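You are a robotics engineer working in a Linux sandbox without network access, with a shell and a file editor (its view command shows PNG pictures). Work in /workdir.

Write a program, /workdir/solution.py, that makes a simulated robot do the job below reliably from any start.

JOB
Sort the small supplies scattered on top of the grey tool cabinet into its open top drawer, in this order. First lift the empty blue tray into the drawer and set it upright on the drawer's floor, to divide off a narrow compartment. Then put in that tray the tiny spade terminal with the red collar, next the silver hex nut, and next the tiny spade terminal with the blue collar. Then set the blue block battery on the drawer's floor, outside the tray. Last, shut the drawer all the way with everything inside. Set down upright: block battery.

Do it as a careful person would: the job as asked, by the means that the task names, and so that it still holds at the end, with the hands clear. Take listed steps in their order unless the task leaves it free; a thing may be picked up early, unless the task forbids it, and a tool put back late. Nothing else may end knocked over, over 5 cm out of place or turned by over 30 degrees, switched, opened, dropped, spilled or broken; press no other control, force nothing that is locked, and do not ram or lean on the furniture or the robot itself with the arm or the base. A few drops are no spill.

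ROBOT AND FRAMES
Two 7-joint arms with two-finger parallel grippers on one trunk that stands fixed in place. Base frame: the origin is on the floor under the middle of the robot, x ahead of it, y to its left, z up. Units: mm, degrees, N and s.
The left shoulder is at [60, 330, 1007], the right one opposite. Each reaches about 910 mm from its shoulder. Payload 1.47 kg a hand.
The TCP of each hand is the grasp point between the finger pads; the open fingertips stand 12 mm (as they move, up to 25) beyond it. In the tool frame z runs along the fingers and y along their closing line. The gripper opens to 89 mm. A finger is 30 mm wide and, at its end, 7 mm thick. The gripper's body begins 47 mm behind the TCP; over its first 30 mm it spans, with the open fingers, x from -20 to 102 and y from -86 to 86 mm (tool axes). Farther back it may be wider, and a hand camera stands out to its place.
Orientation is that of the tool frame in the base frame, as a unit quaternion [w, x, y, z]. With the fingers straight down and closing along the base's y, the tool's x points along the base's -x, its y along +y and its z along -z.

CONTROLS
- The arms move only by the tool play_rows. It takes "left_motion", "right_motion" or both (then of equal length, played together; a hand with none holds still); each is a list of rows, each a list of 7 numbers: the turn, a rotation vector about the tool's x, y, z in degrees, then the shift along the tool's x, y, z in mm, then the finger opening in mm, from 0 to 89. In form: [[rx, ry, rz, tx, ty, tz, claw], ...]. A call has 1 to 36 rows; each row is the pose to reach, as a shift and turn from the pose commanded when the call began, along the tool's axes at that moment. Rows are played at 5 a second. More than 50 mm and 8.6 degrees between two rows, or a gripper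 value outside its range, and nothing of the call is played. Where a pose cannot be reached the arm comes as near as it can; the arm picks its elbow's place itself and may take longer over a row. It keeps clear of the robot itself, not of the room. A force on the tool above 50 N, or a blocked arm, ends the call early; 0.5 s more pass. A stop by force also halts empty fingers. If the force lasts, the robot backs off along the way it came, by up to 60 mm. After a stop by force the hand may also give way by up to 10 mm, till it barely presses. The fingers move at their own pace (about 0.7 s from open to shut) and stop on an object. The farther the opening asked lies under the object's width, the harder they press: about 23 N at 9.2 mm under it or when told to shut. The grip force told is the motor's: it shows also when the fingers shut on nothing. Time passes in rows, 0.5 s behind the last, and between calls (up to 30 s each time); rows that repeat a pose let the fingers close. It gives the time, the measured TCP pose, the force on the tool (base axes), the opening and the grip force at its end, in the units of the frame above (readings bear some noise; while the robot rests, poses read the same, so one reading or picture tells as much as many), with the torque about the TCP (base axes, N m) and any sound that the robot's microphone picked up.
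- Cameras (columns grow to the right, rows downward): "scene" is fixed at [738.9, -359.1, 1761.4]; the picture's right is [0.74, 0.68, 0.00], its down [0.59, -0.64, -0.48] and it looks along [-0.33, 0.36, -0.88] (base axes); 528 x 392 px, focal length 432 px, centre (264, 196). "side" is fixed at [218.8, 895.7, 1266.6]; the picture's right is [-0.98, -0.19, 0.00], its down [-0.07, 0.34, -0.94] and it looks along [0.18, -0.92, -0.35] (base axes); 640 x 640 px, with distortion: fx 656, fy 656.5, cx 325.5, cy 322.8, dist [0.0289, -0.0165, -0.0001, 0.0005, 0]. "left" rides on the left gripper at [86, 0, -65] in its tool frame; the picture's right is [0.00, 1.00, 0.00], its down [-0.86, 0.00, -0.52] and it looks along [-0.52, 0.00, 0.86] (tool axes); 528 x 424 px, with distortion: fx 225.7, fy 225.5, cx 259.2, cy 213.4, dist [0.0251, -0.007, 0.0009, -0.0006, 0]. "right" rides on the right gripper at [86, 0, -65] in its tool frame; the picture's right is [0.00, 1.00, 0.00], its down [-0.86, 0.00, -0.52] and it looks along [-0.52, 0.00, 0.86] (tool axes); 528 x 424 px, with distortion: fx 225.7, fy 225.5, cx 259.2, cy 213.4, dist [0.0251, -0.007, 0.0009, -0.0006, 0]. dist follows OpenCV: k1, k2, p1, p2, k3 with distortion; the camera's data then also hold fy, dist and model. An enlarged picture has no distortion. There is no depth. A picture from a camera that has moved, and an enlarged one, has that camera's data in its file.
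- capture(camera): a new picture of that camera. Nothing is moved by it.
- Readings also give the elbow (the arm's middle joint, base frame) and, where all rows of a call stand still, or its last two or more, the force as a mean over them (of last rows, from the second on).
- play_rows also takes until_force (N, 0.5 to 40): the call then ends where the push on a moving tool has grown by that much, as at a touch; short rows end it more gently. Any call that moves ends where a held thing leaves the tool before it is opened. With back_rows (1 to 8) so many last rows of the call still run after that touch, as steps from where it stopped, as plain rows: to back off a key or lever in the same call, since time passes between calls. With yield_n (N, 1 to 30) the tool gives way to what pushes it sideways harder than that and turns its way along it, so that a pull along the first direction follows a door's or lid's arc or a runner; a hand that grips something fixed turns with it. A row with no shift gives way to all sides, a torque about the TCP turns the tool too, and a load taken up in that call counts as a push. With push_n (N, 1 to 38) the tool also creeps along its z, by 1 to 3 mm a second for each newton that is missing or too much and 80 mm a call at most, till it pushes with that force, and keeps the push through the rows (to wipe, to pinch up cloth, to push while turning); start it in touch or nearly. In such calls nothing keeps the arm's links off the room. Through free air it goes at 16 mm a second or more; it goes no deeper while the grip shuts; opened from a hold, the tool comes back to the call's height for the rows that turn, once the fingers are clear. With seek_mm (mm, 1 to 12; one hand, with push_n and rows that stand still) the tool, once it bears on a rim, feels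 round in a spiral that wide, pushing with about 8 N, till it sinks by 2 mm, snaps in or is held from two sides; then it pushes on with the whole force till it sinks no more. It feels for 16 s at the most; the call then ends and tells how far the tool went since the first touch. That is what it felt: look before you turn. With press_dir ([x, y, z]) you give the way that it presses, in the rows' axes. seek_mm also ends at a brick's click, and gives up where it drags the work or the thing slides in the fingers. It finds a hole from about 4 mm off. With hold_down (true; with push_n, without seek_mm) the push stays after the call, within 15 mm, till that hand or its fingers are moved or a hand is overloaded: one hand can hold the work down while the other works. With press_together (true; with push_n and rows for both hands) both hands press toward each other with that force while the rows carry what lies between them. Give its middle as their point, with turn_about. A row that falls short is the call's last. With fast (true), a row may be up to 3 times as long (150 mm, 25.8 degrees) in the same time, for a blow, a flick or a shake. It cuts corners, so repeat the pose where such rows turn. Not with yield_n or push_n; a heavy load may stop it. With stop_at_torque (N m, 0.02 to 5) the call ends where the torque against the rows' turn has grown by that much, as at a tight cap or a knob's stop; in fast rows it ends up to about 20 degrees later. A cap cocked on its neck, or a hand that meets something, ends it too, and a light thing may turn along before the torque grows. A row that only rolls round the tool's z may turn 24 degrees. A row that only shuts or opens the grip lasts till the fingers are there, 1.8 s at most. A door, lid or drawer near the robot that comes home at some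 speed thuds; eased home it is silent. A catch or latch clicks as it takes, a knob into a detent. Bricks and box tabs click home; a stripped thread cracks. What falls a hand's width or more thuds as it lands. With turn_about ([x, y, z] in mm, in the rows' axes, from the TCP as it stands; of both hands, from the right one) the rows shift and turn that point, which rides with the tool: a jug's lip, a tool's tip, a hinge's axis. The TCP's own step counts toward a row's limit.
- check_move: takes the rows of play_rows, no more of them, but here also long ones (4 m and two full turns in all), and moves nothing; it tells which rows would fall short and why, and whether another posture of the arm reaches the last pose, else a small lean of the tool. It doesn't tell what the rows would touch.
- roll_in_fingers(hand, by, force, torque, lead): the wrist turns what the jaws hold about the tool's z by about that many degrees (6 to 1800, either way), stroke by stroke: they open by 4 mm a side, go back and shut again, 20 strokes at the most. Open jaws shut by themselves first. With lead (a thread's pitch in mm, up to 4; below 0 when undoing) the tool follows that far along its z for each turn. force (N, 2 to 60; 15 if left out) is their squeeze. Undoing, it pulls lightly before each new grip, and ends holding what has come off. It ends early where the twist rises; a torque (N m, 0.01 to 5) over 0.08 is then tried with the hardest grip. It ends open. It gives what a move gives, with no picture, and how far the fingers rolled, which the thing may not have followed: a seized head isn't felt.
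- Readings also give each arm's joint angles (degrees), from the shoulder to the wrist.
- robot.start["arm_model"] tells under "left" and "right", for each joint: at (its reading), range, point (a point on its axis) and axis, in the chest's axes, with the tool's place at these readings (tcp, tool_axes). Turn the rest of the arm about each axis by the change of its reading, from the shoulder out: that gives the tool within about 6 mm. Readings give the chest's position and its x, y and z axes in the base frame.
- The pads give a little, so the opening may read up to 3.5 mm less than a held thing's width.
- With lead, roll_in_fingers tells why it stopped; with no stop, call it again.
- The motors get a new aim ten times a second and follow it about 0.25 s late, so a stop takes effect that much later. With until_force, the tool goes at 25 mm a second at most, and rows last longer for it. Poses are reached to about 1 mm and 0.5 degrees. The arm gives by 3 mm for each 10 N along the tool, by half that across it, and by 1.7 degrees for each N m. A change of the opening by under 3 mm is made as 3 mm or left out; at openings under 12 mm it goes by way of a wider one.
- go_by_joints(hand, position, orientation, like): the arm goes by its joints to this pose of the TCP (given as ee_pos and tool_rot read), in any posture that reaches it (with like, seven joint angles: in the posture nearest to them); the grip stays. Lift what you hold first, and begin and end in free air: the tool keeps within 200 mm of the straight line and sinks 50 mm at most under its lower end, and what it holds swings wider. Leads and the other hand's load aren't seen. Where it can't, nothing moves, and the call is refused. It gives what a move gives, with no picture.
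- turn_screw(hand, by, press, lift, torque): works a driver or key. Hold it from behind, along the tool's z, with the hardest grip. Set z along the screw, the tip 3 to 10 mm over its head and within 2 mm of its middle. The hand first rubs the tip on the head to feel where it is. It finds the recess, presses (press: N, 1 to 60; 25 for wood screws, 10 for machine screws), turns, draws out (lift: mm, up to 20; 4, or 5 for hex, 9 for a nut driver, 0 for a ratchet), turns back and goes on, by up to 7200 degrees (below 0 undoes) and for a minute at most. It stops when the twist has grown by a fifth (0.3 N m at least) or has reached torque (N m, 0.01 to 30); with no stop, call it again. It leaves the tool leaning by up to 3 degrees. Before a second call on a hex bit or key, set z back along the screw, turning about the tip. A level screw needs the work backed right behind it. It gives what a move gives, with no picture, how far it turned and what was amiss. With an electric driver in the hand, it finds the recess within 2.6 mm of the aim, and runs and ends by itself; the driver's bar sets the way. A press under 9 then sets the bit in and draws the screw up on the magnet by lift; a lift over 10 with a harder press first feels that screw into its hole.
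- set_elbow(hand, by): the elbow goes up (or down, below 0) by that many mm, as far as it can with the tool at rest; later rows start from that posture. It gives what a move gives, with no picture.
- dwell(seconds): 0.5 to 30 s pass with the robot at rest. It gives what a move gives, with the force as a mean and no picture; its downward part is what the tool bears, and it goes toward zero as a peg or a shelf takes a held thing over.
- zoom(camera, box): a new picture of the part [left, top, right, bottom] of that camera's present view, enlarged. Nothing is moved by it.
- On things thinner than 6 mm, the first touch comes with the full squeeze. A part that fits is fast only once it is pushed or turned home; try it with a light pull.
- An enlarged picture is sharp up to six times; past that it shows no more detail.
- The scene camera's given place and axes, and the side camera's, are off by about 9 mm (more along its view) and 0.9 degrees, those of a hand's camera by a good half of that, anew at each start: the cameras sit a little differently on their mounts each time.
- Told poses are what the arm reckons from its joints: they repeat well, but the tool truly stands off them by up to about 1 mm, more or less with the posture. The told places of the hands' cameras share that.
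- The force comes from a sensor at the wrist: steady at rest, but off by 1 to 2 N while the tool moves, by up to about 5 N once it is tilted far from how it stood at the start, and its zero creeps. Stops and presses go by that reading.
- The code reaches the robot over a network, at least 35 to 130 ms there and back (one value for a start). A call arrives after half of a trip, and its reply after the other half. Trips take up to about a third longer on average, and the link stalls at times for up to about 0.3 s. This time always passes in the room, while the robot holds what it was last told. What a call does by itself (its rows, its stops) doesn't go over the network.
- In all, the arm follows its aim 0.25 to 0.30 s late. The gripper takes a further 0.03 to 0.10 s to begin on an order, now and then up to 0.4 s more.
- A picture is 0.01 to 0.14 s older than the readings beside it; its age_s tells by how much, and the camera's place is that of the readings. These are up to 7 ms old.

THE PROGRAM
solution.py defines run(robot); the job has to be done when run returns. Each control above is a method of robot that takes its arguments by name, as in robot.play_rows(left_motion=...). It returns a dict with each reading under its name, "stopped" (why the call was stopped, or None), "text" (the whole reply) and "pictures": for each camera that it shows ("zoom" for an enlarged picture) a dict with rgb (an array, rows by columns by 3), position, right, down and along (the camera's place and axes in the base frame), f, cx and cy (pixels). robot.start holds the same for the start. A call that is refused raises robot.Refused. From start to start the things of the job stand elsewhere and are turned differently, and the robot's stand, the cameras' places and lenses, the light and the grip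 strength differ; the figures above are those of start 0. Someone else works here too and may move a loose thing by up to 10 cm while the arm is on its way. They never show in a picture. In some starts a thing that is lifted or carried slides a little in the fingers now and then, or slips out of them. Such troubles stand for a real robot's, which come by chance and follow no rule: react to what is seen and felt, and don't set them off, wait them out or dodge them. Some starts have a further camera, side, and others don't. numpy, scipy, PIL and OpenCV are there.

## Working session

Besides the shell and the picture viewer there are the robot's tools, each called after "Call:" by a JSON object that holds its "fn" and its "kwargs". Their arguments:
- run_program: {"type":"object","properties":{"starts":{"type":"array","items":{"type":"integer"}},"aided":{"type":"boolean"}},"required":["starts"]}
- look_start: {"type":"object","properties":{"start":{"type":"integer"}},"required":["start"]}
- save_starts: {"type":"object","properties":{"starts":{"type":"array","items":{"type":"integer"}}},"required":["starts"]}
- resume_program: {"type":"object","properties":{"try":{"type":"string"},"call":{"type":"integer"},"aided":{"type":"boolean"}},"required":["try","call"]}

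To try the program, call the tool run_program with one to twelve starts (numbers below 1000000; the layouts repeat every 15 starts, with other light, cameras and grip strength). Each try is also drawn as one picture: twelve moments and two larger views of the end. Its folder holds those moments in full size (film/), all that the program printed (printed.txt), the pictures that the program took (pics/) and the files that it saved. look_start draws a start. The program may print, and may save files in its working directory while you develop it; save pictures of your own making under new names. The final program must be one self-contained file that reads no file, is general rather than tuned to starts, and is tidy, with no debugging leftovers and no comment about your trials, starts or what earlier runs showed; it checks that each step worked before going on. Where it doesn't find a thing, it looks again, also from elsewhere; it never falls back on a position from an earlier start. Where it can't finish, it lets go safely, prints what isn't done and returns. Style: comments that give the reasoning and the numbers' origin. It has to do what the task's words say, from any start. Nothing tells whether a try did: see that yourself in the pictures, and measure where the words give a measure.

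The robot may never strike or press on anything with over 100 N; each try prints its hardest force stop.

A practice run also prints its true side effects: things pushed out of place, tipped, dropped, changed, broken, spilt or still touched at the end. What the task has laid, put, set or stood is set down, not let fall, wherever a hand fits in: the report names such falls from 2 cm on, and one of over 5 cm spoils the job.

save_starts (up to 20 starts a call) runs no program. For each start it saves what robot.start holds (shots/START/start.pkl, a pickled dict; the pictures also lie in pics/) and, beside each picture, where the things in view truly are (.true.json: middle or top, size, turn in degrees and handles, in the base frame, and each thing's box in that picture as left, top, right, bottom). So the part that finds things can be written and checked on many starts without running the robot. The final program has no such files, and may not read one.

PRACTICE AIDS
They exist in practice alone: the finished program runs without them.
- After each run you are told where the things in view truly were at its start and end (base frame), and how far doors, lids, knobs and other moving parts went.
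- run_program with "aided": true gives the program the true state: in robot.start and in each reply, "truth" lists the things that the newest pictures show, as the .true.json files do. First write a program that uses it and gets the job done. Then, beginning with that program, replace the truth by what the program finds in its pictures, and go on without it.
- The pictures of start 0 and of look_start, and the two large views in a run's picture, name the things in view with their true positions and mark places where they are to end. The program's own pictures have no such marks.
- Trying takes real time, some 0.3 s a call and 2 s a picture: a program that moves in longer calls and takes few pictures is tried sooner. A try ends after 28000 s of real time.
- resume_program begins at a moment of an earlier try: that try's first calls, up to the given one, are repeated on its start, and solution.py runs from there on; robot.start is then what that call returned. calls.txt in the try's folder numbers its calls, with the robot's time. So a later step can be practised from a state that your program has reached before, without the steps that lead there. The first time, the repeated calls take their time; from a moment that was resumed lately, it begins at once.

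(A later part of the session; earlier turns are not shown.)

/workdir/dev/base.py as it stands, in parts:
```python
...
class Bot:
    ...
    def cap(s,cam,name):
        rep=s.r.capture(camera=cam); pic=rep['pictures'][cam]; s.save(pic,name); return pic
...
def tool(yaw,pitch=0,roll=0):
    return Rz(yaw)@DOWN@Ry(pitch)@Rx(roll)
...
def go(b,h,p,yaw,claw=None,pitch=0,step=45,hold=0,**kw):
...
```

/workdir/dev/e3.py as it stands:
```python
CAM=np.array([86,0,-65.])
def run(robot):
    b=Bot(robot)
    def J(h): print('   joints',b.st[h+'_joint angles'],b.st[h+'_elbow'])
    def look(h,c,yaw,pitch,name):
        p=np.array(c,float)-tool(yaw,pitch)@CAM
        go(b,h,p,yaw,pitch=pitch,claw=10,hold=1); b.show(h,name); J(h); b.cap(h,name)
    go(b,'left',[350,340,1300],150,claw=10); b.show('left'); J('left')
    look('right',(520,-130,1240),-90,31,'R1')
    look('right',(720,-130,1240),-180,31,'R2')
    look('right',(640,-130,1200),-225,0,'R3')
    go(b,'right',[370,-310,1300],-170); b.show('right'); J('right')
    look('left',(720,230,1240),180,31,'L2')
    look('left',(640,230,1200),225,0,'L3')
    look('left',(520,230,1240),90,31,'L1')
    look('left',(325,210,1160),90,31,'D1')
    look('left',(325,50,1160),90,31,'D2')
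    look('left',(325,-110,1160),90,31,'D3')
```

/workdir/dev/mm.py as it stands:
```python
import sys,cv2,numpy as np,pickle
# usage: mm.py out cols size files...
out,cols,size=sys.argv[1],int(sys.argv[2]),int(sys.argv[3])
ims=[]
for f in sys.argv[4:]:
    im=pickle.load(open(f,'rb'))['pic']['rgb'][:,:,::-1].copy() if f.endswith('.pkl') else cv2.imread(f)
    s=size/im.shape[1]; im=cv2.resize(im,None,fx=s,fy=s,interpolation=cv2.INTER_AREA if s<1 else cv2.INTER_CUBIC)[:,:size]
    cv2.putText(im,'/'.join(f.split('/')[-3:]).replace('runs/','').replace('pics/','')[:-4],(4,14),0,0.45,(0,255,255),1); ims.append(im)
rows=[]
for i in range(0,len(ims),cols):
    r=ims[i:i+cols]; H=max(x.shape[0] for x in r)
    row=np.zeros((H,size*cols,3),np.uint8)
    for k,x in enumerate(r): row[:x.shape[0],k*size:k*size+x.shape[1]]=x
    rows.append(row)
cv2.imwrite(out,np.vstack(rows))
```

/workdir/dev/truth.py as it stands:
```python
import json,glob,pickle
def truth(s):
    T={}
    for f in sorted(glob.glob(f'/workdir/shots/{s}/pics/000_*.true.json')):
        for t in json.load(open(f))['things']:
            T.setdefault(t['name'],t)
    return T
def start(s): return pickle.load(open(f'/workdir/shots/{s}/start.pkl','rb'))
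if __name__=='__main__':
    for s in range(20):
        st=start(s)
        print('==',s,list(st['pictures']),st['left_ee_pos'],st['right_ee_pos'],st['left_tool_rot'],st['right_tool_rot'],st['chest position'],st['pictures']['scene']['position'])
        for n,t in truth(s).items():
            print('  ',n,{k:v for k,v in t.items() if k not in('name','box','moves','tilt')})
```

```bash
cd /workdir; R=runs/004_start1; python3 dev/mm.py dev/v.png 3 528 $R/{R1,R2,R3,L1,L2,L3,D1,D2,D3}.pkl; sed -i 's/; b.show(h,name); J(h); b.cap/; b.cap/; s/; b.show(.left.); J(.left.)//; s/; b.show(.right.); J(.right.)//' dev/e3.py; cat dev/base.py dev/e3.py > solution.py
```

```text
(no output)
```

View /workdir/dev/v.png

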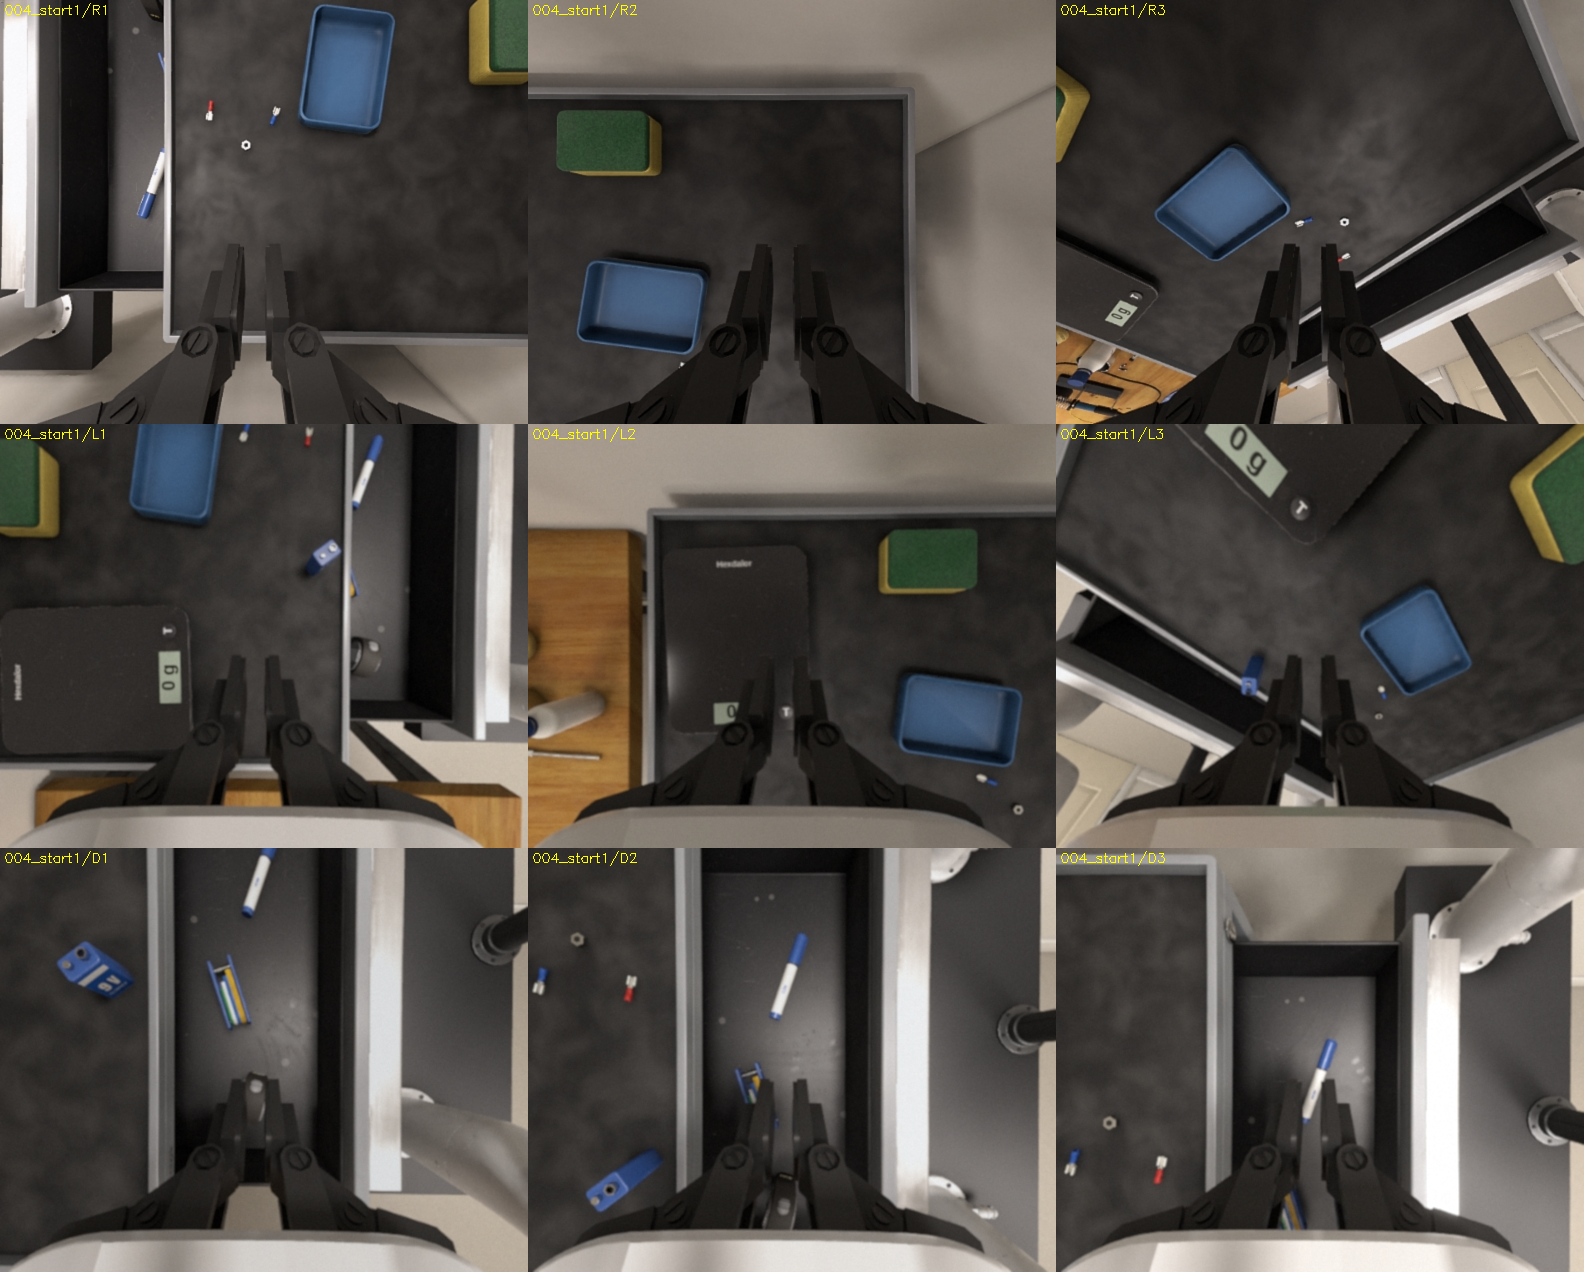

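```bash
cd /workdir; cat > dev/e3.py <<'E'
CAM=np.array([86,0,-65.])
def run(robot):
    b=Bot(robot)
    def look(h,c,yaw,pitch,name):
        p=np.array(c,float)-tool(yaw,pitch)@CAM
        rep=go(b,h,p,yaw,pitch=pitch,claw=89,hold=1); b.cap(h,name)
        if rep['stopped']: print(name,rep['stopped'])
    go(b,'left',[350,340,1300],150,claw=89)
    look('right',(540,-150,1240),-90,31,'R1')
    look('right',(700,-120,1240),-180,31,'R2')
    look('right',(600,-140,1190),-235,12,'R3')
    go(b,'right',[390,-290,1290],-170)
    look('left',(700,220,1240),180,31,'L2')
    look('left',(600,240,1190),235,12,'L3')
    look('left',(540,250,1240),90,31,'L1')
    look('left',(325,240,1160),90,31,'D1')
    look('left',(325,70,1160),90,31,'D2')
    look('left',(325,-100,1160),90,31,'D3')
E
cat dev/base.py dev/e3.py > solution.py; rm -rf runs/004_*
```

```text
(no output)
```

Call:
{"fn": "run_program", "kwargs": {"starts": [1,4,5,7,8,10,11,14]}}

```text
start 1: the program ran to its end; ended at 35 s after 20 calls; force stops 0; side effects: none; picture: runs/005_start1/film.png
truly, at the start (base frame, mm): small parts tray middle [618.0, 32.0, 971.0], turned -98.0 degrees; top tool cabinet drawer inside top [431.0, 60.0, 799.0], turned -90.0 degrees; red spade terminal middle [462.0, -7.0, 962.0], turned 81.0 degrees; hex nut middle [505.0, -49.0, 962.0], turned -5.0 degrees; blue spade terminal middle [539.0, -14.0, 962.0], turned -109.0 degrees; block battery middle [449.0, 148.0, 984.0], turned -143.0 degrees; top tool cabinet drawer middle [331.0, 60.0, 841.0], slid to 200.0 (shut 0.0, open 375.0); kitchen scale tare button middle [626.0, 231.0, 979.0], slid to -0.0 (shut 0.0, open 2.0); tape measure middle [334.0, 273.0, 832.0], turned -105.0 degrees; hex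 key set middle [370.0, 115.0, 813.0], turned -72.0 degrees; kitchen scale middle [710.0, 289.0, 969.0], turned -88.0 degrees
truly, at the end (base frame, mm): small parts tray middle [618.0, 32.0, 971.0], turned -98.0 degrees; top tool cabinet drawer inside top [431.0, 60.0, 799.0], turned -90.0 degrees; red spade terminal middle [462.0, -7.0, 962.0], turned 81.0 degrees; hex nut middle [505.0, -49.0, 962.0], turned -5.0 degrees; blue spade terminal middle [539.0, -14.0, 962.0], turned -109.0 degrees; block battery middle [449.0, 148.0, 984.0], turned -143.0 degrees; top tool cabinet drawer middle [331.0, 60.0, 841.0], slid to 200.0 (shut 0.0, open 375.0); marker pen middle [321.0, -73.0, 808.0], turned -109.0 degrees; hex key set middle [370.0, 115.0, 813.0], turned -72.0 degrees; flat screwdriver middle [533.0, -53.0, 814.0], turned -70.0 degrees; tape measure middle [334.0, 273.0, 832.0], turned -105.0 degrees; kitchen scale tare button middle [626.0, 231.0, 979.0], slid to -0.0 (shut 0.0, open 2.0); second tool cabinet drawer middle [531.0, 60.0, 694.0], slid to 0.0 (shut 0.0, open 375.0)
truly, parts that move: top tool cabinet drawer slides from 0 (shut) to 375 (open) mm: 200 at the start, 200 to 200 on the way, 200 at the end; kitchen scale tare button slides from 0 (shut) to 2 (open) mm: -0 at the start, -0 to -0 on the way, -0 at the end; second tool cabinet drawer slides from 0 (shut) to 375 (open) mm: 0 at the start, 0 to 0 on the way, 0 at the end

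start 4: the program ran to its end; ended at 34 s after 20 calls; force stops 0; side effects: none; picture: runs/005_start4/film.png
truly, at the start (base frame, mm): small parts tray middle [587.0, 6.0, 971.0], turned 9.0 degrees; top tool cabinet drawer inside top [431.0, 10.0, 799.0], turned -90.0 degrees; red spade terminal middle [515.0, 289.0, 962.0], turned 17.0 degrees; hex nut middle [456.0, -9.0, 962.0], turned -123.0 degrees; blue spade terminal middle [569.0, -99.0, 962.0], turned 10.0 degrees; block battery middle [699.0, -106.0, 984.0], turned 41.0 degrees; top tool cabinet drawer middle [331.0, 10.0, 841.0], slid to 200.0 (shut 0.0, open 375.0); kitchen scale tare button middle [578.0, 152.0, 979.0], slid to -0.0 (shut 0.0, open 2.0); kitchen scale middle [662.0, 210.0, 969.0], turned -88.0 degrees; tape measure middle [334.0, 223.0, 832.0], turned -105.0 degrees; marker pen middle [321.0, -123.0, 808.0], turned -109.0 degrees; hex key set middle [370.0, 65.0, 813.0], turned -72.0 degrees; flat screwdriver middle [533.0, -103.0, 814.0], turned -70.0 degrees
truly, at the end (base frame, mm): small parts tray middle [587.0, 6.0, 971.0], turned 9.0 degrees; top tool cabinet drawer inside top [431.0, 10.0, 799.0], turned -90.0 degrees; red spade terminal middle [515.0, 289.0, 962.0], turned 17.0 degrees; hex nut middle [456.0, -9.0, 962.0], turned -123.0 degrees; block battery middle [699.0, -106.0, 984.0], turned 41.0 degrees; top tool cabinet drawer middle [331.0, 10.0, 841.0], slid to 200.0 (shut 0.0, open 375.0); marker pen middle [321.0, -123.0, 808.0], turned -109.0 degrees; hex key set middle [370.0, 65.0, 813.0], turned -72.0 degrees; flat screwdriver middle [533.0, -103.0, 814.0], turned -70.0 degrees; kitchen scale tare button middle [578.0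, 152.0, 979.0], slid to -0.0 (shut 0.0, open 2.0); tape measure middle [334.0, 223.0, 832.0], turned -105.0 degrees; stubby screwdriver middle [533.0, 174.0, 815.0], turned -88.0 degrees; second tool cabinet drawer middle [531.0, 10.0, 694.0], slid to 0.0 (shut 0.0, open 375.0); sponge middle [752.0, -10.0, 976.0]; kitchen scale middle [662.0, 210.0, 969.0], turned -88.0 degrees
truly, parts that move: top tool cabinet drawer slides from 0 (shut) to 375 (open) mm: 200 at the start, 200 to 200 on the way, 200 at the end; kitchen scale tare button slides from 0 (shut) to 2 (open) mm: -0 at the start, -0 to -0 on the way, -0 at the end; second tool cabinet drawer slides from 0 (shut) to 375 (open) mm: 0 at the start, 0 to 0 on the way, 0 at the end

start 5: the program ran to its end; ended at 34 s after 20 calls; force stops 0; side effects: none; picture: runs/005_start5/film.png
truly, at the start (base frame, mm): small parts tray middle [635.0, -85.0, 971.0], turned 73.0 degrees; top tool cabinet drawer inside top [431.0, 60.0, 799.0], turned -90.0 degrees; red spade terminal middle [500.0, 148.0, 962.0], turned -100.0 degrees; hex nut middle [603.0, -194.0, 962.0], turned -29.0 degrees; blue spade terminal middle [528.0, -56.0, 962.0], turned 109.0 degrees; block battery middle [471.0, -185.0, 984.0], turned 48.0 degrees; top tool cabinet drawer middle [331.0, 60.0, 841.0], slid to 200.0 (shut 0.0, open 375.0)
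truly, at the end (base frame, mm): small parts tray middle [635.0, -85.0, 971.0], turned 73.0 degrees; top tool cabinet drawer inside top [431.0, 60.0, 799.0], turned -90.0 degrees; red spade terminal middle [500.0, 148.0, 962.0], turned -100.0 degrees; blue spade terminal middle [528.0, -56.0, 962.0], turned 109.0 degrees; block battery middle [471.0, -185.0, 984.0], turned 48.0 degrees; top tool cabinet drawer middle [331.0, 60.0, 841.0], slid to 200.0 (shut 0.0, open 375.0); marker pen middle [321.0, -73.0, 808.0], turned -109.0 degrees; hex key set middle [370.0, 115.0, 813.0], turned -72.0 degrees; flat screwdriver middle [533.0, -53.0, 814.0], turned -70.0 degrees; kitchen scale tare button middle [626.0, 43.0, 979.0], slid to -0.0 (shut 0.0, open 2.0); tape measure middle [334.0, 273.0, 832.0], turned -105.0 degrees; kitchen scale middle [710.0, 101.0, 969.0], turned -88.0 degrees; second tool cabinet drawer middle [531.0, 60.0, 694.0], slid to 0.0 (shut 0.0, open 375.0)
truly, parts that move: top tool cabinet drawer slides from 0 (shut) to 375 (open) mm: 200 at the start, 200 to 200 on the way, 200 at the end; kitchen scale tare button slides from 0 (shut) to 2 (open) mm: -0 at the start, -0 to -0 on the way, -0 at the end; second tool cabinet drawer slides from 0 (shut) to 375 (open) mm: 0 at the start, 0 to 0 on the way, 0 at the end

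start 7: the program ran to its end; ended at 33 s after 20 calls; force stops 0; side effects: none; picture: runs/005_start7/film.png
truly, at the start (base frame, mm): small parts tray middle [675.0, -165.0, 971.0], turned -131.0 degrees; top tool cabinet drawer inside top [431.0, 10.0, 799.0], turned -90.0 degrees; red spade terminal middle [527.0, 228.0, 962.0], turned -110.0 degrees; hex nut middle [553.0, 160.0, 962.0], turned -82.0 degrees; blue spade terminal middle [682.0, -289.0, 962.0], turned 132.0 degrees; block battery middle [474.0, -217.0, 984.0], turned 83.0 degrees; top tool cabinet drawer middle [331.0, 10.0, 841.0], slid to 200.0 (shut 0.0, open 375.0); kitchen scale tare button middle [626.0, 15.0, 979.0], slid to -0.0 (shut 0.0, open 2.0); tape measure middle [334.0, 223.0, 832.0], turned -105.0 degrees; hex key set middle [370.0, 65.0, 813.0], turned -72.0 degrees
truly, at the end (base frame, mm): small parts tray middle [675.0, -165.0, 971.0], turned -131.0 degrees; top tool cabinet drawer inside top [431.0, 10.0, 799.0], turned -90.0 degrees; red spade terminal middle [527.0, 228.0, 962.0], turned -110.0 degrees; hex nut middle [553.0, 160.0, 962.0], turned -82.0 degrees; block battery middle [474.0, -217.0, 984.0], turned 83.0 degrees; top tool cabinet drawer middle [331.0, 10.0, 841.0], slid to 200.0 (shut 0.0, open 375.0); marker pen middle [321.0, -123.0, 808.0], turned -109.0 degrees; hex key set middle [370.0, 65.0, 813.0], turned -72.0 degrees; kitchen scale tare button middle [626.0, 15.0, 979.0], slid to -0.0 (shut 0.0, open 2.0); tape measure middle [334.0, 223.0, 832.0], turned -105.0 degrees; kitchen scale middle [710.0, 73.0, 969.0], turned -88.0 degrees; second tool cabinet drawer middle [531.0, 10.0, 694.0], slid to 0.0 (shut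 0.0, open 375.0)
truly, parts that move: top tool cabinet drawer slides from 0 (shut) to 375 (open) mm: 200 at the start, 200 to 200 on the way, 200 at the end; kitchen scale tare button slides from 0 (shut) to 2 (open) mm: -0 at the start, -0 to -0 on the way, -0 at the end; second tool cabinet drawer slides from 0 (shut) to 375 (open) mm: 0 at the start, 0 to 0 on the way, 0 at the end

start 8: the program ran to its end; ended at 34 s after 20 calls; force stops 0; side effects: none; picture: runs/005_start8/film.png
truly, at the start (base frame, mm): small parts tray middle [712.0, -65.0, 971.0], turned -67.0 degrees; top tool cabinet drawer inside top [431.0, 60.0, 799.0], turned -90.0 degrees; red spade terminal middle [517.0, 358.0, 962.0], turned 25.0 degrees; hex nut middle [440.0, 69.0, 962.0], turned -26.0 degrees; blue spade terminal middle [562.0, 12.0, 962.0], turned 80.0 degrees; block battery middle [539.0, -220.0, 984.0], turned -176.0 degrees; top tool cabinet drawer middle [331.0, 60.0, 841.0], slid to 200.0 (shut 0.0, open 375.0); marker pen middle [321.0, -73.0, 808.0], turned -109.0 degrees; flat screwdriver middle [533.0, -53.0, 814.0], turned -70.0 degrees
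truly, at the end (base frame, mm): small parts tray middle [712.0, -65.0, 971.0], turned -67.0 degrees; top tool cabinet drawer inside top [431.0, 60.0, 799.0], turned -90.0 degrees; red spade terminal middle [517.0, 358.0, 962.0], turned 25.0 degrees; hex nut middle [440.0, 69.0, 962.0], turned -26.0 degrees; blue spade terminal middle [562.0, 12.0, 962.0], turned 80.0 degrees; block battery middle [539.0, -220.0, 984.0], turned -176.0 degrees; top tool cabinet drawer middle [331.0, 60.0, 841.0], slid to 200.0 (shut 0.0, open 375.0); marker pen middle [321.0, -73.0, 808.0], turned -109.0 degrees; hex key set middle [370.0, 115.0, 813.0], turned -72.0 degrees; flat screwdriver middle [533.0, -53.0, 814.0], turned -70.0 degrees; tape measure middle [334.0, 273.0, 832.0], turned -105.0 degrees; kitchen scale tare button middle [655.0, 202.0, 979.0], slid to -0.0 (shut 0.0, open 2.0); second tool cabinet drawer middle [531.0, 60.0, 694.0], slid to 0.0 (shut 0.0, open 375.0)
truly, parts that move: top tool cabinet drawer slides from 0 (shut) to 375 (open) mm: 200 at the start, 200 to 200 on the way, 200 at the end; kitchen scale tare button slides from 0 (shut) to 2 (open) mm: -0 at the start, -0 to -0 on the way, -0 at the end; second tool cabinet drawer slides from 0 (shut) to 375 (open) mm: 0 at the start, 0 to 0 on the way, 0 at the end

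start 10: the program ran to its end; ended at 34 s after 20 calls; force stops 0; side effects: none; picture: runs/005_start10/film.png
truly, at the start (base frame, mm): small parts tray middle [620.0, -35.0, 971.0], turned 20.0 degrees; top tool cabinet drawer inside top [431.0, 60.0, 799.0], turned -90.0 degrees; red spade terminal middle [447.0, -46.0, 962.0], turned 25.0 degrees; hex nut middle [440.0, 164.0, 962.0], turned 170.0 degrees; blue spade terminal middle [443.0, -86.0, 962.0], turned -125.0 degrees; block battery middle [711.0, -241.0, 984.0], turned 95.0 degrees; top tool cabinet drawer middle [331.0, 60.0, 841.0], slid to 200.0 (shut 0.0, open 375.0); tape measure middle [334.0, 273.0, 832.0], turned -105.0 degrees; kitchen scale tare button middle [626.0, 74.0, 979.0], slid to -0.0 (shut 0.0, open 2.0); hex key set middle [370.0, 115.0, 813.0], turned -72.0 degrees; stubby screwdriver middle [533.0, 224.0, 815.0], turned -88.0 degrees; kitchen scale middle [710.0, 132.0, 969.0], turned -88.0 degrees
truly, at the end (base frame, mm): small parts tray middle [620.0, -35.0, 971.0], turned 20.0 degrees; top tool cabinet drawer inside top [431.0, 60.0, 799.0], turned -90.0 degrees; red spade terminal middle [447.0, -46.0, 962.0], turned 25.0 degrees; hex nut middle [440.0, 164.0, 962.0], turned 170.0 degrees; blue spade terminal middle [443.0, -86.0, 962.0], turned -125.0 degrees; block battery middle [711.0, -241.0, 984.0], turned 95.0 degrees; top tool cabinet drawer middle [331.0, 60.0, 841.0], slid to 200.0 (shut 0.0, open 375.0); marker pen middle [321.0, -73.0, 808.0], turned -109.0 degrees; hex key set middle [370.0, 115.0, 813.0], turned -72.0 degrees; flat screwdriver middle [533.0, -53.0, 814.0], turned -70.0 degrees; kitchen scale tare button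 middle [626.0, 74.0, 979.0], slid to -0.0 (shut 0.0, open 2.0); tape measure middle [334.0, 273.0, 832.0], turned -105.0 degrees; stubby screwdriver middle [533.0, 224.0, 815.0], turned -88.0 degrees; second tool cabinet drawer middle [531.0, 60.0, 694.0], slid to 0.0 (shut 0.0, open 375.0); kitchen scale middle [710.0, 132.0, 969.0], turned -88.0 degrees
truly, parts that move: top tool cabinet drawer slides from 0 (shut) to 375 (open) mm: 200 at the start, 200 to 200 on the way, 200 at the end; kitchen scale tare button slides from 0 (shut) to 2 (open) mm: -0 at the start, -0 to -0 on the way, -0 at the end; second tool cabinet drawer slides from 0 (shut) to 375 (open) mm: 0 at the start, 0 to 0 on the way, 0 at the end

start 11: the program ran to its end; ended at 33 s after 20 calls; force stops 0; side effects: none; picture: runs/005_start11/film.png
truly, at the start (base frame, mm): small parts tray middle [543.0, 71.0, 971.0], turned 153.0 degrees; top tool cabinet drawer inside top [431.0, 60.0, 799.0], turned -90.0 degrees; red spade terminal middle [551.0, 213.0, 962.0], turned 61.0 degrees; hex nut middle [640.0, 195.0, 962.0], turned 165.0 degrees; blue spade terminal middle [671.0, 183.0, 962.0], turned 101.0 degrees; block battery middle [549.0, 173.0, 984.0], turned 9.0 degrees; top tool cabinet drawer middle [331.0, 60.0, 841.0], slid to 200.0 (shut 0.0, open 375.0); marker pen middle [321.0, -73.0, 808.0], turned -109.0 degrees; hex key set middle [370.0, 115.0, 813.0], turned -72.0 degrees
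truly, at the end (base frame, mm): small parts tray middle [543.0, 71.0, 971.0], turned 153.0 degrees; top tool cabinet drawer inside top [431.0, 60.0, 799.0], turned -90.0 degrees; red spade terminal middle [551.0, 213.0, 962.0], turned 61.0 degrees; hex nut middle [640.0, 195.0, 962.0], turned 165.0 degrees; blue spade terminal middle [671.0, 183.0, 962.0], turned 101.0 degrees; block battery middle [549.0, 173.0, 984.0], turned 9.0 degrees; top tool cabinet drawer middle [331.0, 60.0, 841.0], slid to 200.0 (shut 0.0, open 375.0); marker pen middle [321.0, -73.0, 808.0], turned -109.0 degrees; hex key set middle [370.0, 115.0, 813.0], turned -72.0 degrees; tape measure middle [334.0, 273.0, 832.0], turned -105.0 degrees; second tool cabinet drawer middle [531.0, 60.0, 694.0], slid to 0.0 (shut 0.0, open 375.0); kitchen scale tare button middle [626.0, 256.0, 979.0], slid to -0.0 (shut 0.0, open 2.0)
truly, parts that move: top tool cabinet drawer slides from 0 (shut) to 375 (open) mm: 200 at the start, 200 to 200 on the way, 200 at the end; kitchen scale tare button slides from 0 (shut) to 2 (open) mm: -0 at the start, -0 to -0 on the way, -0 at the end; second tool cabinet drawer slides from 0 (shut) to 375 (open) mm: 0 at the start, 0 to 0 on the way, 0 at the end

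start 14: the program ran to its end; ended at 35 s after 20 calls; force stops 0; side effects: none; picture: runs/005_start14/film.png
truly, at the start (base frame, mm): small parts tray middle [701.0, -169.0, 971.0], turned 26.0 degrees; top tool cabinet drawer inside top [431.0, 10.0, 799.0], turned -90.0 degrees; red spade terminal middle [639.0, -50.0, 962.0], turned -76.0 degrees; hex nut middle [518.0, 122.0, 962.0], turned -100.0 degrees; blue spade terminal middle [588.0, 60.0, 962.0], turned 174.0 degrees; block battery middle [758.0, -34.0, 984.0], turned 171.0 degrees; top tool cabinet drawer middle [331.0, 10.0, 841.0], slid to 200.0 (shut 0.0, open 375.0)
truly, at the end (base frame, mm): small parts tray middle [701.0, -169.0, 971.0], turned 26.0 degrees; top tool cabinet drawer inside top [431.0, 10.0, 799.0], turned -90.0 degrees; red spade terminal middle [639.0, -50.0, 962.0], turned -76.0 degrees; hex nut middle [518.0, 122.0, 962.0], turned -100.0 degrees; blue spade terminal middle [588.0, 60.0, 962.0], turned 174.0 degrees; block battery middle [758.0, -34.0, 984.0], turned 171.0 degrees; top tool cabinet drawer middle [331.0, 10.0, 841.0], slid to 200.0 (shut 0.0, open 375.0); marker pen middle [321.0, -123.0, 808.0], turned -109.0 degrees; hex key set middle [370.0, 65.0, 813.0], turned -72.0 degrees; tape measure middle [334.0, 223.0, 832.0], turned -105.0 degrees; kitchen scale tare button middle [657.0, 152.0, 979.0], slid to -0.0 (shut 0.0, open 2.0); second tool cabinet drawer middle [531.0, 10.0, 694.0], slid to 0.0 (shut 0.0, open 375.0)
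truly, parts that move: top tool cabinet drawer slides from 0 (shut) to 375 (open) mm: 200 at the start, 200 to 200 on the way, 200 at the end; kitchen scale tare button slides from 0 (shut) to 2 (open) mm: -0 at the start, -0 to -0 on the way, -0 at the end; second tool cabinet drawer slides from 0 (shut) to 375 (open) mm: 0 at the start, 0 to 0 on the way, 0 at the end
```

```bash
cd /workdir; mkdir -p src; cat > src/p1_geom.py <<'E'
import numpy as np
import cv2
from scipy.optimize import least_squares
from scipy.spatial.transform import Rotation

# ---------------------------------------------------------------------------
# Sizes in mm.  Those of the furniture and the things were taken by touch and
# from enlarged pictures; where anything stands is found anew in every run.
# ---------------------------------------------------------------------------
TOP = 960.0             # the mat on top of the cabinet
RIM_TOP = 970.0         # the rim round the mat
RIM_WIDTH = 8.0
CABINET_WIDTH = 680.0
CABINET_DEPTH = 460.0
FLOOR = 799.0           # the drawer's floor
DRAWER_WIDTH = 600.0    # inside
PANEL_TOP = 930.6       # the drawer's front panel
PANEL_THICK = 16.0
LINER = 4.0             # the drawer's own front wall, behind the panel
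HANDLE_OUT = 32.0       # how far the pull stands before the panel
TRAY = np.array([130.0, 90.0, 22.0])
TRAY_WALL = 3.0
BATTERY = np.array([26.0, 17.5, 45.0])   # the case, without its 3 mm snaps

# The robot, from its description and its arm model.
SIDE = {"left": 1, "right": -1}
CAMERA = np.array([86.0, 0.0, -65.0])    # hand camera in the tool frame
CAMERA_LEAN = 31.0      # the tool leaning so much makes that camera look straight down
WRIST = (76.0, 247.0)   # the wrist joint lies this far beside and behind the TCP
UPPER_ARM, FOREARM = 297.7, 351.2
# Fingertips beyond the TCP against the opening, felt on the mat.
TIP_BY_OPENING = ([0, 15, 25, 40, 60, 89], [24.6, 25.4, 25.2, 24.3, 21.3, 12.6])
UP = np.array([0.0, 0.0, 1.0])


def turn(axis, degrees):
    return Rotation.from_euler(axis, degrees, degrees=True).as_matrix()


def heading(degrees):
    """Level unit vector in that direction."""
    return turn("z", degrees)[:, 0]


def wrap(degrees, period=360.0):
    return (degrees + period / 2) % period - period / 2


def tip_length(opening):
    return float(np.interp(opening, *TIP_BY_OPENING))


def hand_boxes(opening):
    """The hand as boxes (low corner, high corner) in the tool frame, read off
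    its outline in enlarged side pictures.  The first two are the finger ends."""
    half, tip = opening / 2, tip_length(opening)
    knuckle = float(np.interp(opening, [0, 20, 89], [56, 61, 86]))
    sided = [((-15, half, tip - 9), (15, half + 7, tip)),
             ((-15, half, tip - 40), (15, half + 13, tip - 9)),
             ((-15, half, tip - 52), (15, half + 20, tip - 40)),
             ((-12, half, tip - 62), (12, (half + 20 + knuckle) / 2, tip - 52)),
             ((-12, half, -95), (12, knuckle, tip - 62))]
    boxes = []
    for low, high in sided:
        boxes += [(low, high), ((low[0], -high[1], low[2]), (high[0], -low[1], high[2]))]
    boxes += [((-24, -51, -75), (24, 51, -47)),      # body
              ((-38, -51, -190), (38, 56, -75)),     # body and flange
              ((-54, -20, -123), (-28, 20, -84)),    # box on the hand's back
              ((38, -14, -130), (108, 14, -66))]     # camera and its stalk
    return np.array(boxes, float)


def corners(low, high):
    return np.array([[x, y, z] for x in (low[0], high[0])
                     for y in (low[1], high[1]) for z in (low[2], high[2])], float)
E
cat > src/p2_view.py <<'E'


# ---------------------------------------------------------------------------
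# Pictures
# ---------------------------------------------------------------------------
class Grid:
    """A level patch of the world as an image: rows along x, columns along y."""

    def __init__(self, x0, x1, y0, y1, cell):
        self.origin, self.cell = np.array([x0, y0], float), cell
        self.shape = int(round((x1 - x0) / cell)) + 1, int(round((y1 - y0) / cell)) + 1
        self.xy = self.world(*np.indices(self.shape))

    @classmethod
    def around(cls, point, half, cell):
        return cls(point[0] - half, point[0] + half, point[1] - half, point[1] + half, cell)

    def world(self, row, col):
        return self.origin + self.cell * np.stack([row, col], -1)

    def points(self, z):
        return np.dstack([self.xy, np.full(self.shape, z)])


class View:
    """A hand camera's picture.  `mount` is that camera's error on its mount
    (turn in degrees, shift in mm, camera axes); it is shared by all its views."""

    def __init__(self, picture, mount, opening):
        self.rgb = np.ascontiguousarray(picture["rgb"], np.uint8)
        self.told_axes = np.column_stack([picture[k] for k in ("right", "down", "along")])
        self.told_place = np.array(picture["position"], float)
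        self.focal = np.array([picture["f"], picture.get("fy", picture["f"])], float)
        self.centre = np.array([picture["cx"], picture["cy"]], float)
        self.dist = np.array(picture.get("dist", np.zeros(5)), float)
        self.mount, self.opening = mount, opening

    @property
    def axes(self):
        return self.told_axes @ Rotation.from_rotvec(self.mount[:3], degrees=True).as_matrix()

    @property
    def place(self):
        return self.told_place + self.told_axes @ self.mount[3:]

    def _warp(self, xy):
        k1, k2, p1, p2, k3 = self.dist
        x, y = xy[..., 0], xy[..., 1]
        r2 = x * x + y * y
        gain = 1 + r2 * (k1 + r2 * (k2 + r2 * k3))
        return np.stack([x * gain + 2 * p1 * x * y + p2 * (r2 + 2 * x * x),
                         y * gain + p1 * (r2 + 2 * y * y) + 2 * p2 * x * y], -1)

    def _pixel(self, local):
        # The lens model holds only in the field of view, so what lies outside is held off.
        flat = np.clip(local[..., :2] / np.maximum(local[..., 2:], 1e-3), -1.5, 1.5)
        return self._warp(flat) * self.focal + self.centre

    def pixel(self, points):
        return self._pixel((np.asarray(points, float) - self.place) @ self.axes)

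    def at_height(self, pixels, z):
        """Where the rays of these pixels meet the level plane at z."""
        seen = (np.asarray(pixels, float) - self.centre) / self.focal
        flat = seen
        for _ in range(4):
            flat = flat + seen - self._warp(flat)
        ray = np.concatenate([flat, np.ones_like(flat[..., :1])], -1) @ self.axes.T
        return self.place + ray * (z - self.place[2]) / ray[..., 2:]

    def tool_pixel(self, points):
        """Pixels of points that are given in the tool frame."""
        s, c = np.sin(np.radians(CAMERA_LEAN)), np.cos(np.radians(CAMERA_LEAN))
        told = (np.asarray(points, float) - CAMERA) @ np.array([[0, -c, -s], [1, 0, 0], [0, -s, c]])
        return self._pixel(Rotation.from_rotvec(self.mount[:3], degrees=True)
                           .apply(told - self.mount[3:], inverse=True))

    def unhidden(self):
        """The pixels that the hand itself does not cover."""
        free = np.ones(self.rgb.shape[:2], np.uint8)
        # An unmeasured mount may be 5 mm off, a measured one about 1.5.
        pad = 1.5 if self.mount.any() else 5.0
        for low, high in hand_boxes(self.opening)[:11]:
            outline = self.tool_pixel(corners(low - pad, high + pad)).astype(np.int32)
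            cv2.fillConvexPoly(free, cv2.convexHull(outline), 0)
        return free

    def sample(self, image, points):
        """The image's values at these world points (a 2-D array of them), and which are in sight."""
        u, v = np.moveaxis(self.pixel(points).astype(np.float32), -1, 0).copy()
        free = self.unhidden()
        free[[0, -1]] = free[:, [0, -1]] = 0
        return (cv2.remap(image, u, v, cv2.INTER_LINEAR, borderMode=cv2.BORDER_REPLICATE),
                cv2.remap(free, u, v, cv2.INTER_NEAREST) > 0)

    def plan(self, grid, z):
        """The picture laid onto the level plane at z."""
        return self.sample(self.rgb.astype(np.float32), grid.points(z))


def blur(image, sigma):
    return cv2.GaussianBlur(image, (0, 0), sigma)


def blur_within(image, mask, sigma):
    weight = mask.astype(np.float32)
    return blur(image * weight, sigma) / np.maximum(blur(weight, sigma), 1e-3)


def disc(radius):
    return cv2.getStructuringElement(cv2.MORPH_ELLIPSE, (2 * int(radius) + 1,) * 2)


def morph(mask, operation, radius):
    return cv2.morphologyEx(mask.astype(np.uint8), operation, disc(radius)) > 0


def blobs(mask):
    """Each connected part of a mask, as (rows, columns)."""
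    count, labels, stats, _ = cv2.connectedComponentsWithStats(mask.astype(np.uint8))
    for k in range(1, count):
        left, top, width, height, _ = stats[k]
        rows, cols = np.nonzero(labels[top:top + height, left:left + width] == k)
        yield rows + top, cols + left


def mat_grain(view, grid):
    """The mat's cloudy pattern in plan, and where the view shows bare mat."""
    rgb, seen = view.plan(grid, TOP)
    rgb = blur(rgb, 1.0)
    light = np.log(rgb.mean(2) + 8)
    level = cv2.medianBlur(np.clip(light * 40, 0, 255).astype(np.uint8), 41) / 40
    tint = (rgb[..., 2] - rgb[..., 0]) / (rgb.mean(2) + 20)
    slope = np.hypot(cv2.Sobel(light, cv2.CV_32F, 1, 0), cv2.Sobel(light, cv2.CV_32F, 0, 1)) / 8
    # Whatever stands on the mat has sharper edges or more colour than the pattern.
    bare = (seen & (slope < 0.05) & (np.abs(light - level) < 0.35)
            & (np.abs(tint - np.median(tint[seen])) < 0.15))
    bare = morph(bare, cv2.MORPH_ERODE, 4)
    grain = (blur_within(light, bare, 1.3) - blur_within(light, bare, 7)) * bare
    return grain.astype(np.float32), bare


def match_grain(first, second, grid, reach):
    """World points at which two plans show the same patch of mat."""
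    (grain_a, bare_a), (grain_b, bare_b) = first, second
    half, pairs = 20, []
    for row in range(half + reach, grid.shape[0] - half - reach, 16):
        for col in range(half + reach, grid.shape[1] - half - reach, 16):
            patch = np.s_[row - half:row + half + 1, col - half:col + half + 1]
            if min(bare_a[patch].mean(), bare_b[patch].mean()) < 0.85:
                continue
            window = grain_b[row - half - reach:row + half + reach + 1,
                             col - half - reach:col + half + reach + 1]
            score = cv2.matchTemplate(window, grain_a[patch], cv2.TM_CCOEFF_NORMED)
            r, c = np.unravel_index(score.argmax(), score.shape)
            if score[r, c] > 0.55 and 0 < r < 2 * reach and 0 < c < 2 * reach:
                pairs.append([grid.world(row, col),
                              grid.world(row + r - reach + vertex(score[r - 1:r + 2, c]),
                                         col + c - reach + vertex(score[r, c - 1:c + 2]))])
    return np.array(pairs).reshape(-1, 2, 2)


def vertex(three):
    """Offset of a parabola's peak from the middle one of three samples."""
    bend = three[0] - 2 * three[1] + three[2]
    return 0.5 * (three[0] - three[2]) / bend if bend < 0 else 0.0


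def calibrate(views):
    """Measure a hand camera's mount error from views with different wrist turns:
    only with the right mount do they agree on where each patch of the mat lies.
    Returns the number of patches that agree within 1 mm."""
    mount = views[0].mount
    grid = Grid.around(np.mean([view.place for view in views], axis=0), 270, 1.0)
    spread = np.array([0.6] * 3 + [4.0] * 3)    # the stated size of the error
    for reach in (22, 6):
        plans = [mat_grain(view, grid) for view in views]
        links = []
        for i in range(len(views)):
            for j in range(i):
                pairs = match_grain(plans[i], plans[j], grid, reach)
                pairs = np.dstack([pairs, np.full(pairs.shape[:2], TOP)])
                links.append((views[i], views[i].pixel(pairs[:, 0]),
                              views[j], views[j].pixel(pairs[:, 1])))

        def misses(guess):
            mount[:] = guess
            gaps = [a.at_height(pa, TOP) - b.at_height(pb, TOP) for a, pa, b, pb in links]
            return np.concatenate([np.vstack(gaps)[:, :2].ravel(), guess / spread])

        for scale in (4.0, 1.5, 0.7):
            mount[:] = least_squares(misses, mount.copy(), loss="cauchy", f_scale=scale).x
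    return int((np.hypot(*misses(mount.copy())[:-6].reshape(-1, 2).T) < 1.0).sum())
E
cat > dev/lib.py <<'E'
import sys,glob,pickle,time
sys.path.insert(0,'/workdir/dev')
from truth import truth
exec(''.join(open(f).read() for f in sorted(glob.glob('/workdir/src/p*.py'))))
def load(run,names,mount):
    out=[]
    for n in names:
        d=pickle.load(open(f'{run}/{n}.pkl','rb')); h='right' if n[0]=='R' else 'left'
        out.append(View(d['pic'],mount,d['st'][h+'_grip_width']))
    return out
E
cat > dev/t_cal.py <<'E'
exec(open('/workdir/dev/lib.py').read())
np.set_printoptions(precision=1,suppress=True,linewidth=200)
for run in sorted(glob.glob('/workdir/runs/005_*')):
    s=int(run.split('start')[1]); T=truth(s%15)
    for names in (['R1','R2','R3'],['L1','L2','L3']):
        m=np.zeros(6); V=load(run,names,m); t=time.time(); n=calibrate(V)
        errs=[]
        if names[0]=='L1': V+=load(run,['D1','D2','D3'],m)
        c=np.array(T['hex nut']['centre'])
        for v in V:
            g=Grid.around(c,12,0.25); im,seen=v.plan(g,964.5)
            if seen.all():
                w=im.mean(2); w=np.clip(w-np.median(w)-0.3*(w.max()-np.median(w)),0,None)>0
                p=g.xy[w]; errs.append((p.max(0)+p.min(0))/2-c[:2])
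        print(s,names[0],n,np.round(m,2).tolist(),'%.1fs'%(time.time()-t),*errs)
E
python3 dev/t_cal.py
```

```text
1 R1 582 [0.49, -0.27, -0.01, 3.26, 2.77, 6.19] 0.8s [-0.5 -0.8] [-0.8 -0.8] [-0.6 -0.6]
1 L1 336 [-0.33, -0.41, -0.04, 3.11, 6.3, -3.33] 0.7s [-2.2 -1.5] [-1.4 -1. ] [-1.  -0.8]
10 R1 414 [0.14, -0.18, 0.66, 0.72, 1.84, -0.08] 0.7s [ 0.5 -1.9]
10 L1 425 [-0.54, 0.03, 0.24, 3.27, -1.62, 0.09] 0.9s [-1.5 -1.6] [-1.8 -1.6] [-1.4 -1.9]
11 R1 669 [0.15, 0.12, -0.44, 5.38, 3.19, 5.86] 0.8s
11 L1 302 [-0.13, 0.08, -0.28, -0.04, 0.79, -11.59] 0.6s [-0.4 -2.1] [-0.9 -1.9] [-0.6 -1.9]
14 R1 534 [-0.12, 0.4, 0.04, -4.44, -1.9, 0.37] 0.8s [1.  0.5]
14 L1 312 [-0.59, 0.03, -0.1, -1.51, 2.8, -0.5] 0.7s [ 1.8 -0.5] [ 1.2 -0.5] [ 1.8 -0.4] [ 1.5 -0.6] [ 2.  -0.2]
4 R1 484 [0.35, 0.33, 0.13, -2.96, 0.14, -2.5] 0.7s [0. 0.] [ 0.1 -0.2]
4 L1 195 [-0.03, 0.51, 0.51, 1.82, 2.03, 1.4] 0.6s [-0.5 -3. ] [ 1.5 -2.4]
5 R1 337 [-0.26, -0.15, 0.54, -3.92, 1.65, 4.14] 0.6s [0.9 0. ] [ 0.9 -0.4] [ 0.5 -0.4]
5 L1 389 [-0.28, 0.01, -0.05, -1.32, -0.98, -8.41] 0.8s
7 R1 440 [-0.34, -0.08, -0.43, 3.38, 3.52, 6.79] 0.7s
7 L1 261 [-0.39, 0.21, -0.17, 2.87, 3.1, -7.17] 0.7s [ 1.2 -0.9] [ 0.1 -1. ] [ 0.6 -0.8]
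8 R1 412 [-0.17, 0.45, 0.42, -0.92, 3.09, 0.08] 0.7s [0.  0.9] [-0.1  1. ]
8 L1 476 [0.39, 0.1, 0.42, 2.03, 1.5, 8.73] 0.8s [ 0.  -1.6] [ 0.  -1.1] [0.8 0.4]
```

```bash
cd /workdir; cat > dev/t_plan.py <<'E'
exec(open('/workdir/dev/lib.py').read())
rows=[]
for s in (4,8,11):
    run=f'/workdir/runs/005_start{s}'
    m=np.zeros(6); V=load(run,['L1','L2','L3'],m); calibrate(V)
    D=load(run,['D1','D2','D3'],m)
    g=Grid(200,440,-310,380,1.33)
    ims=[]
    for v in D:
        im,seen=v.plan(g,FLOOR); im=im*(0.3+0.7*seen[...,None]); ims.append(255*(im/255)**0.7)
    rows.append(np.hstack(ims))
ims=[]
for s in (1,11,14):
    run=f'/workdir/runs/005_start{s}'
    m=np.zeros(6); V=load(run,['L1','L2','L3'],m); calibrate(V)
    v=V[0]; im=255*(v.rgb/255)**0.6; e=cv2.Canny(v.unhidden()*255,50,100)>0; im[e]=(255,0,0); ims.append(im[:,:520])
rows.append(np.hstack(ims))
cv2.imwrite('/workdir/dev/v.png',np.vstack(rows)[:,:,::-1].astype(np.uint8))
E
python3 dev/t_plan.py
```

```text
(no output)
```

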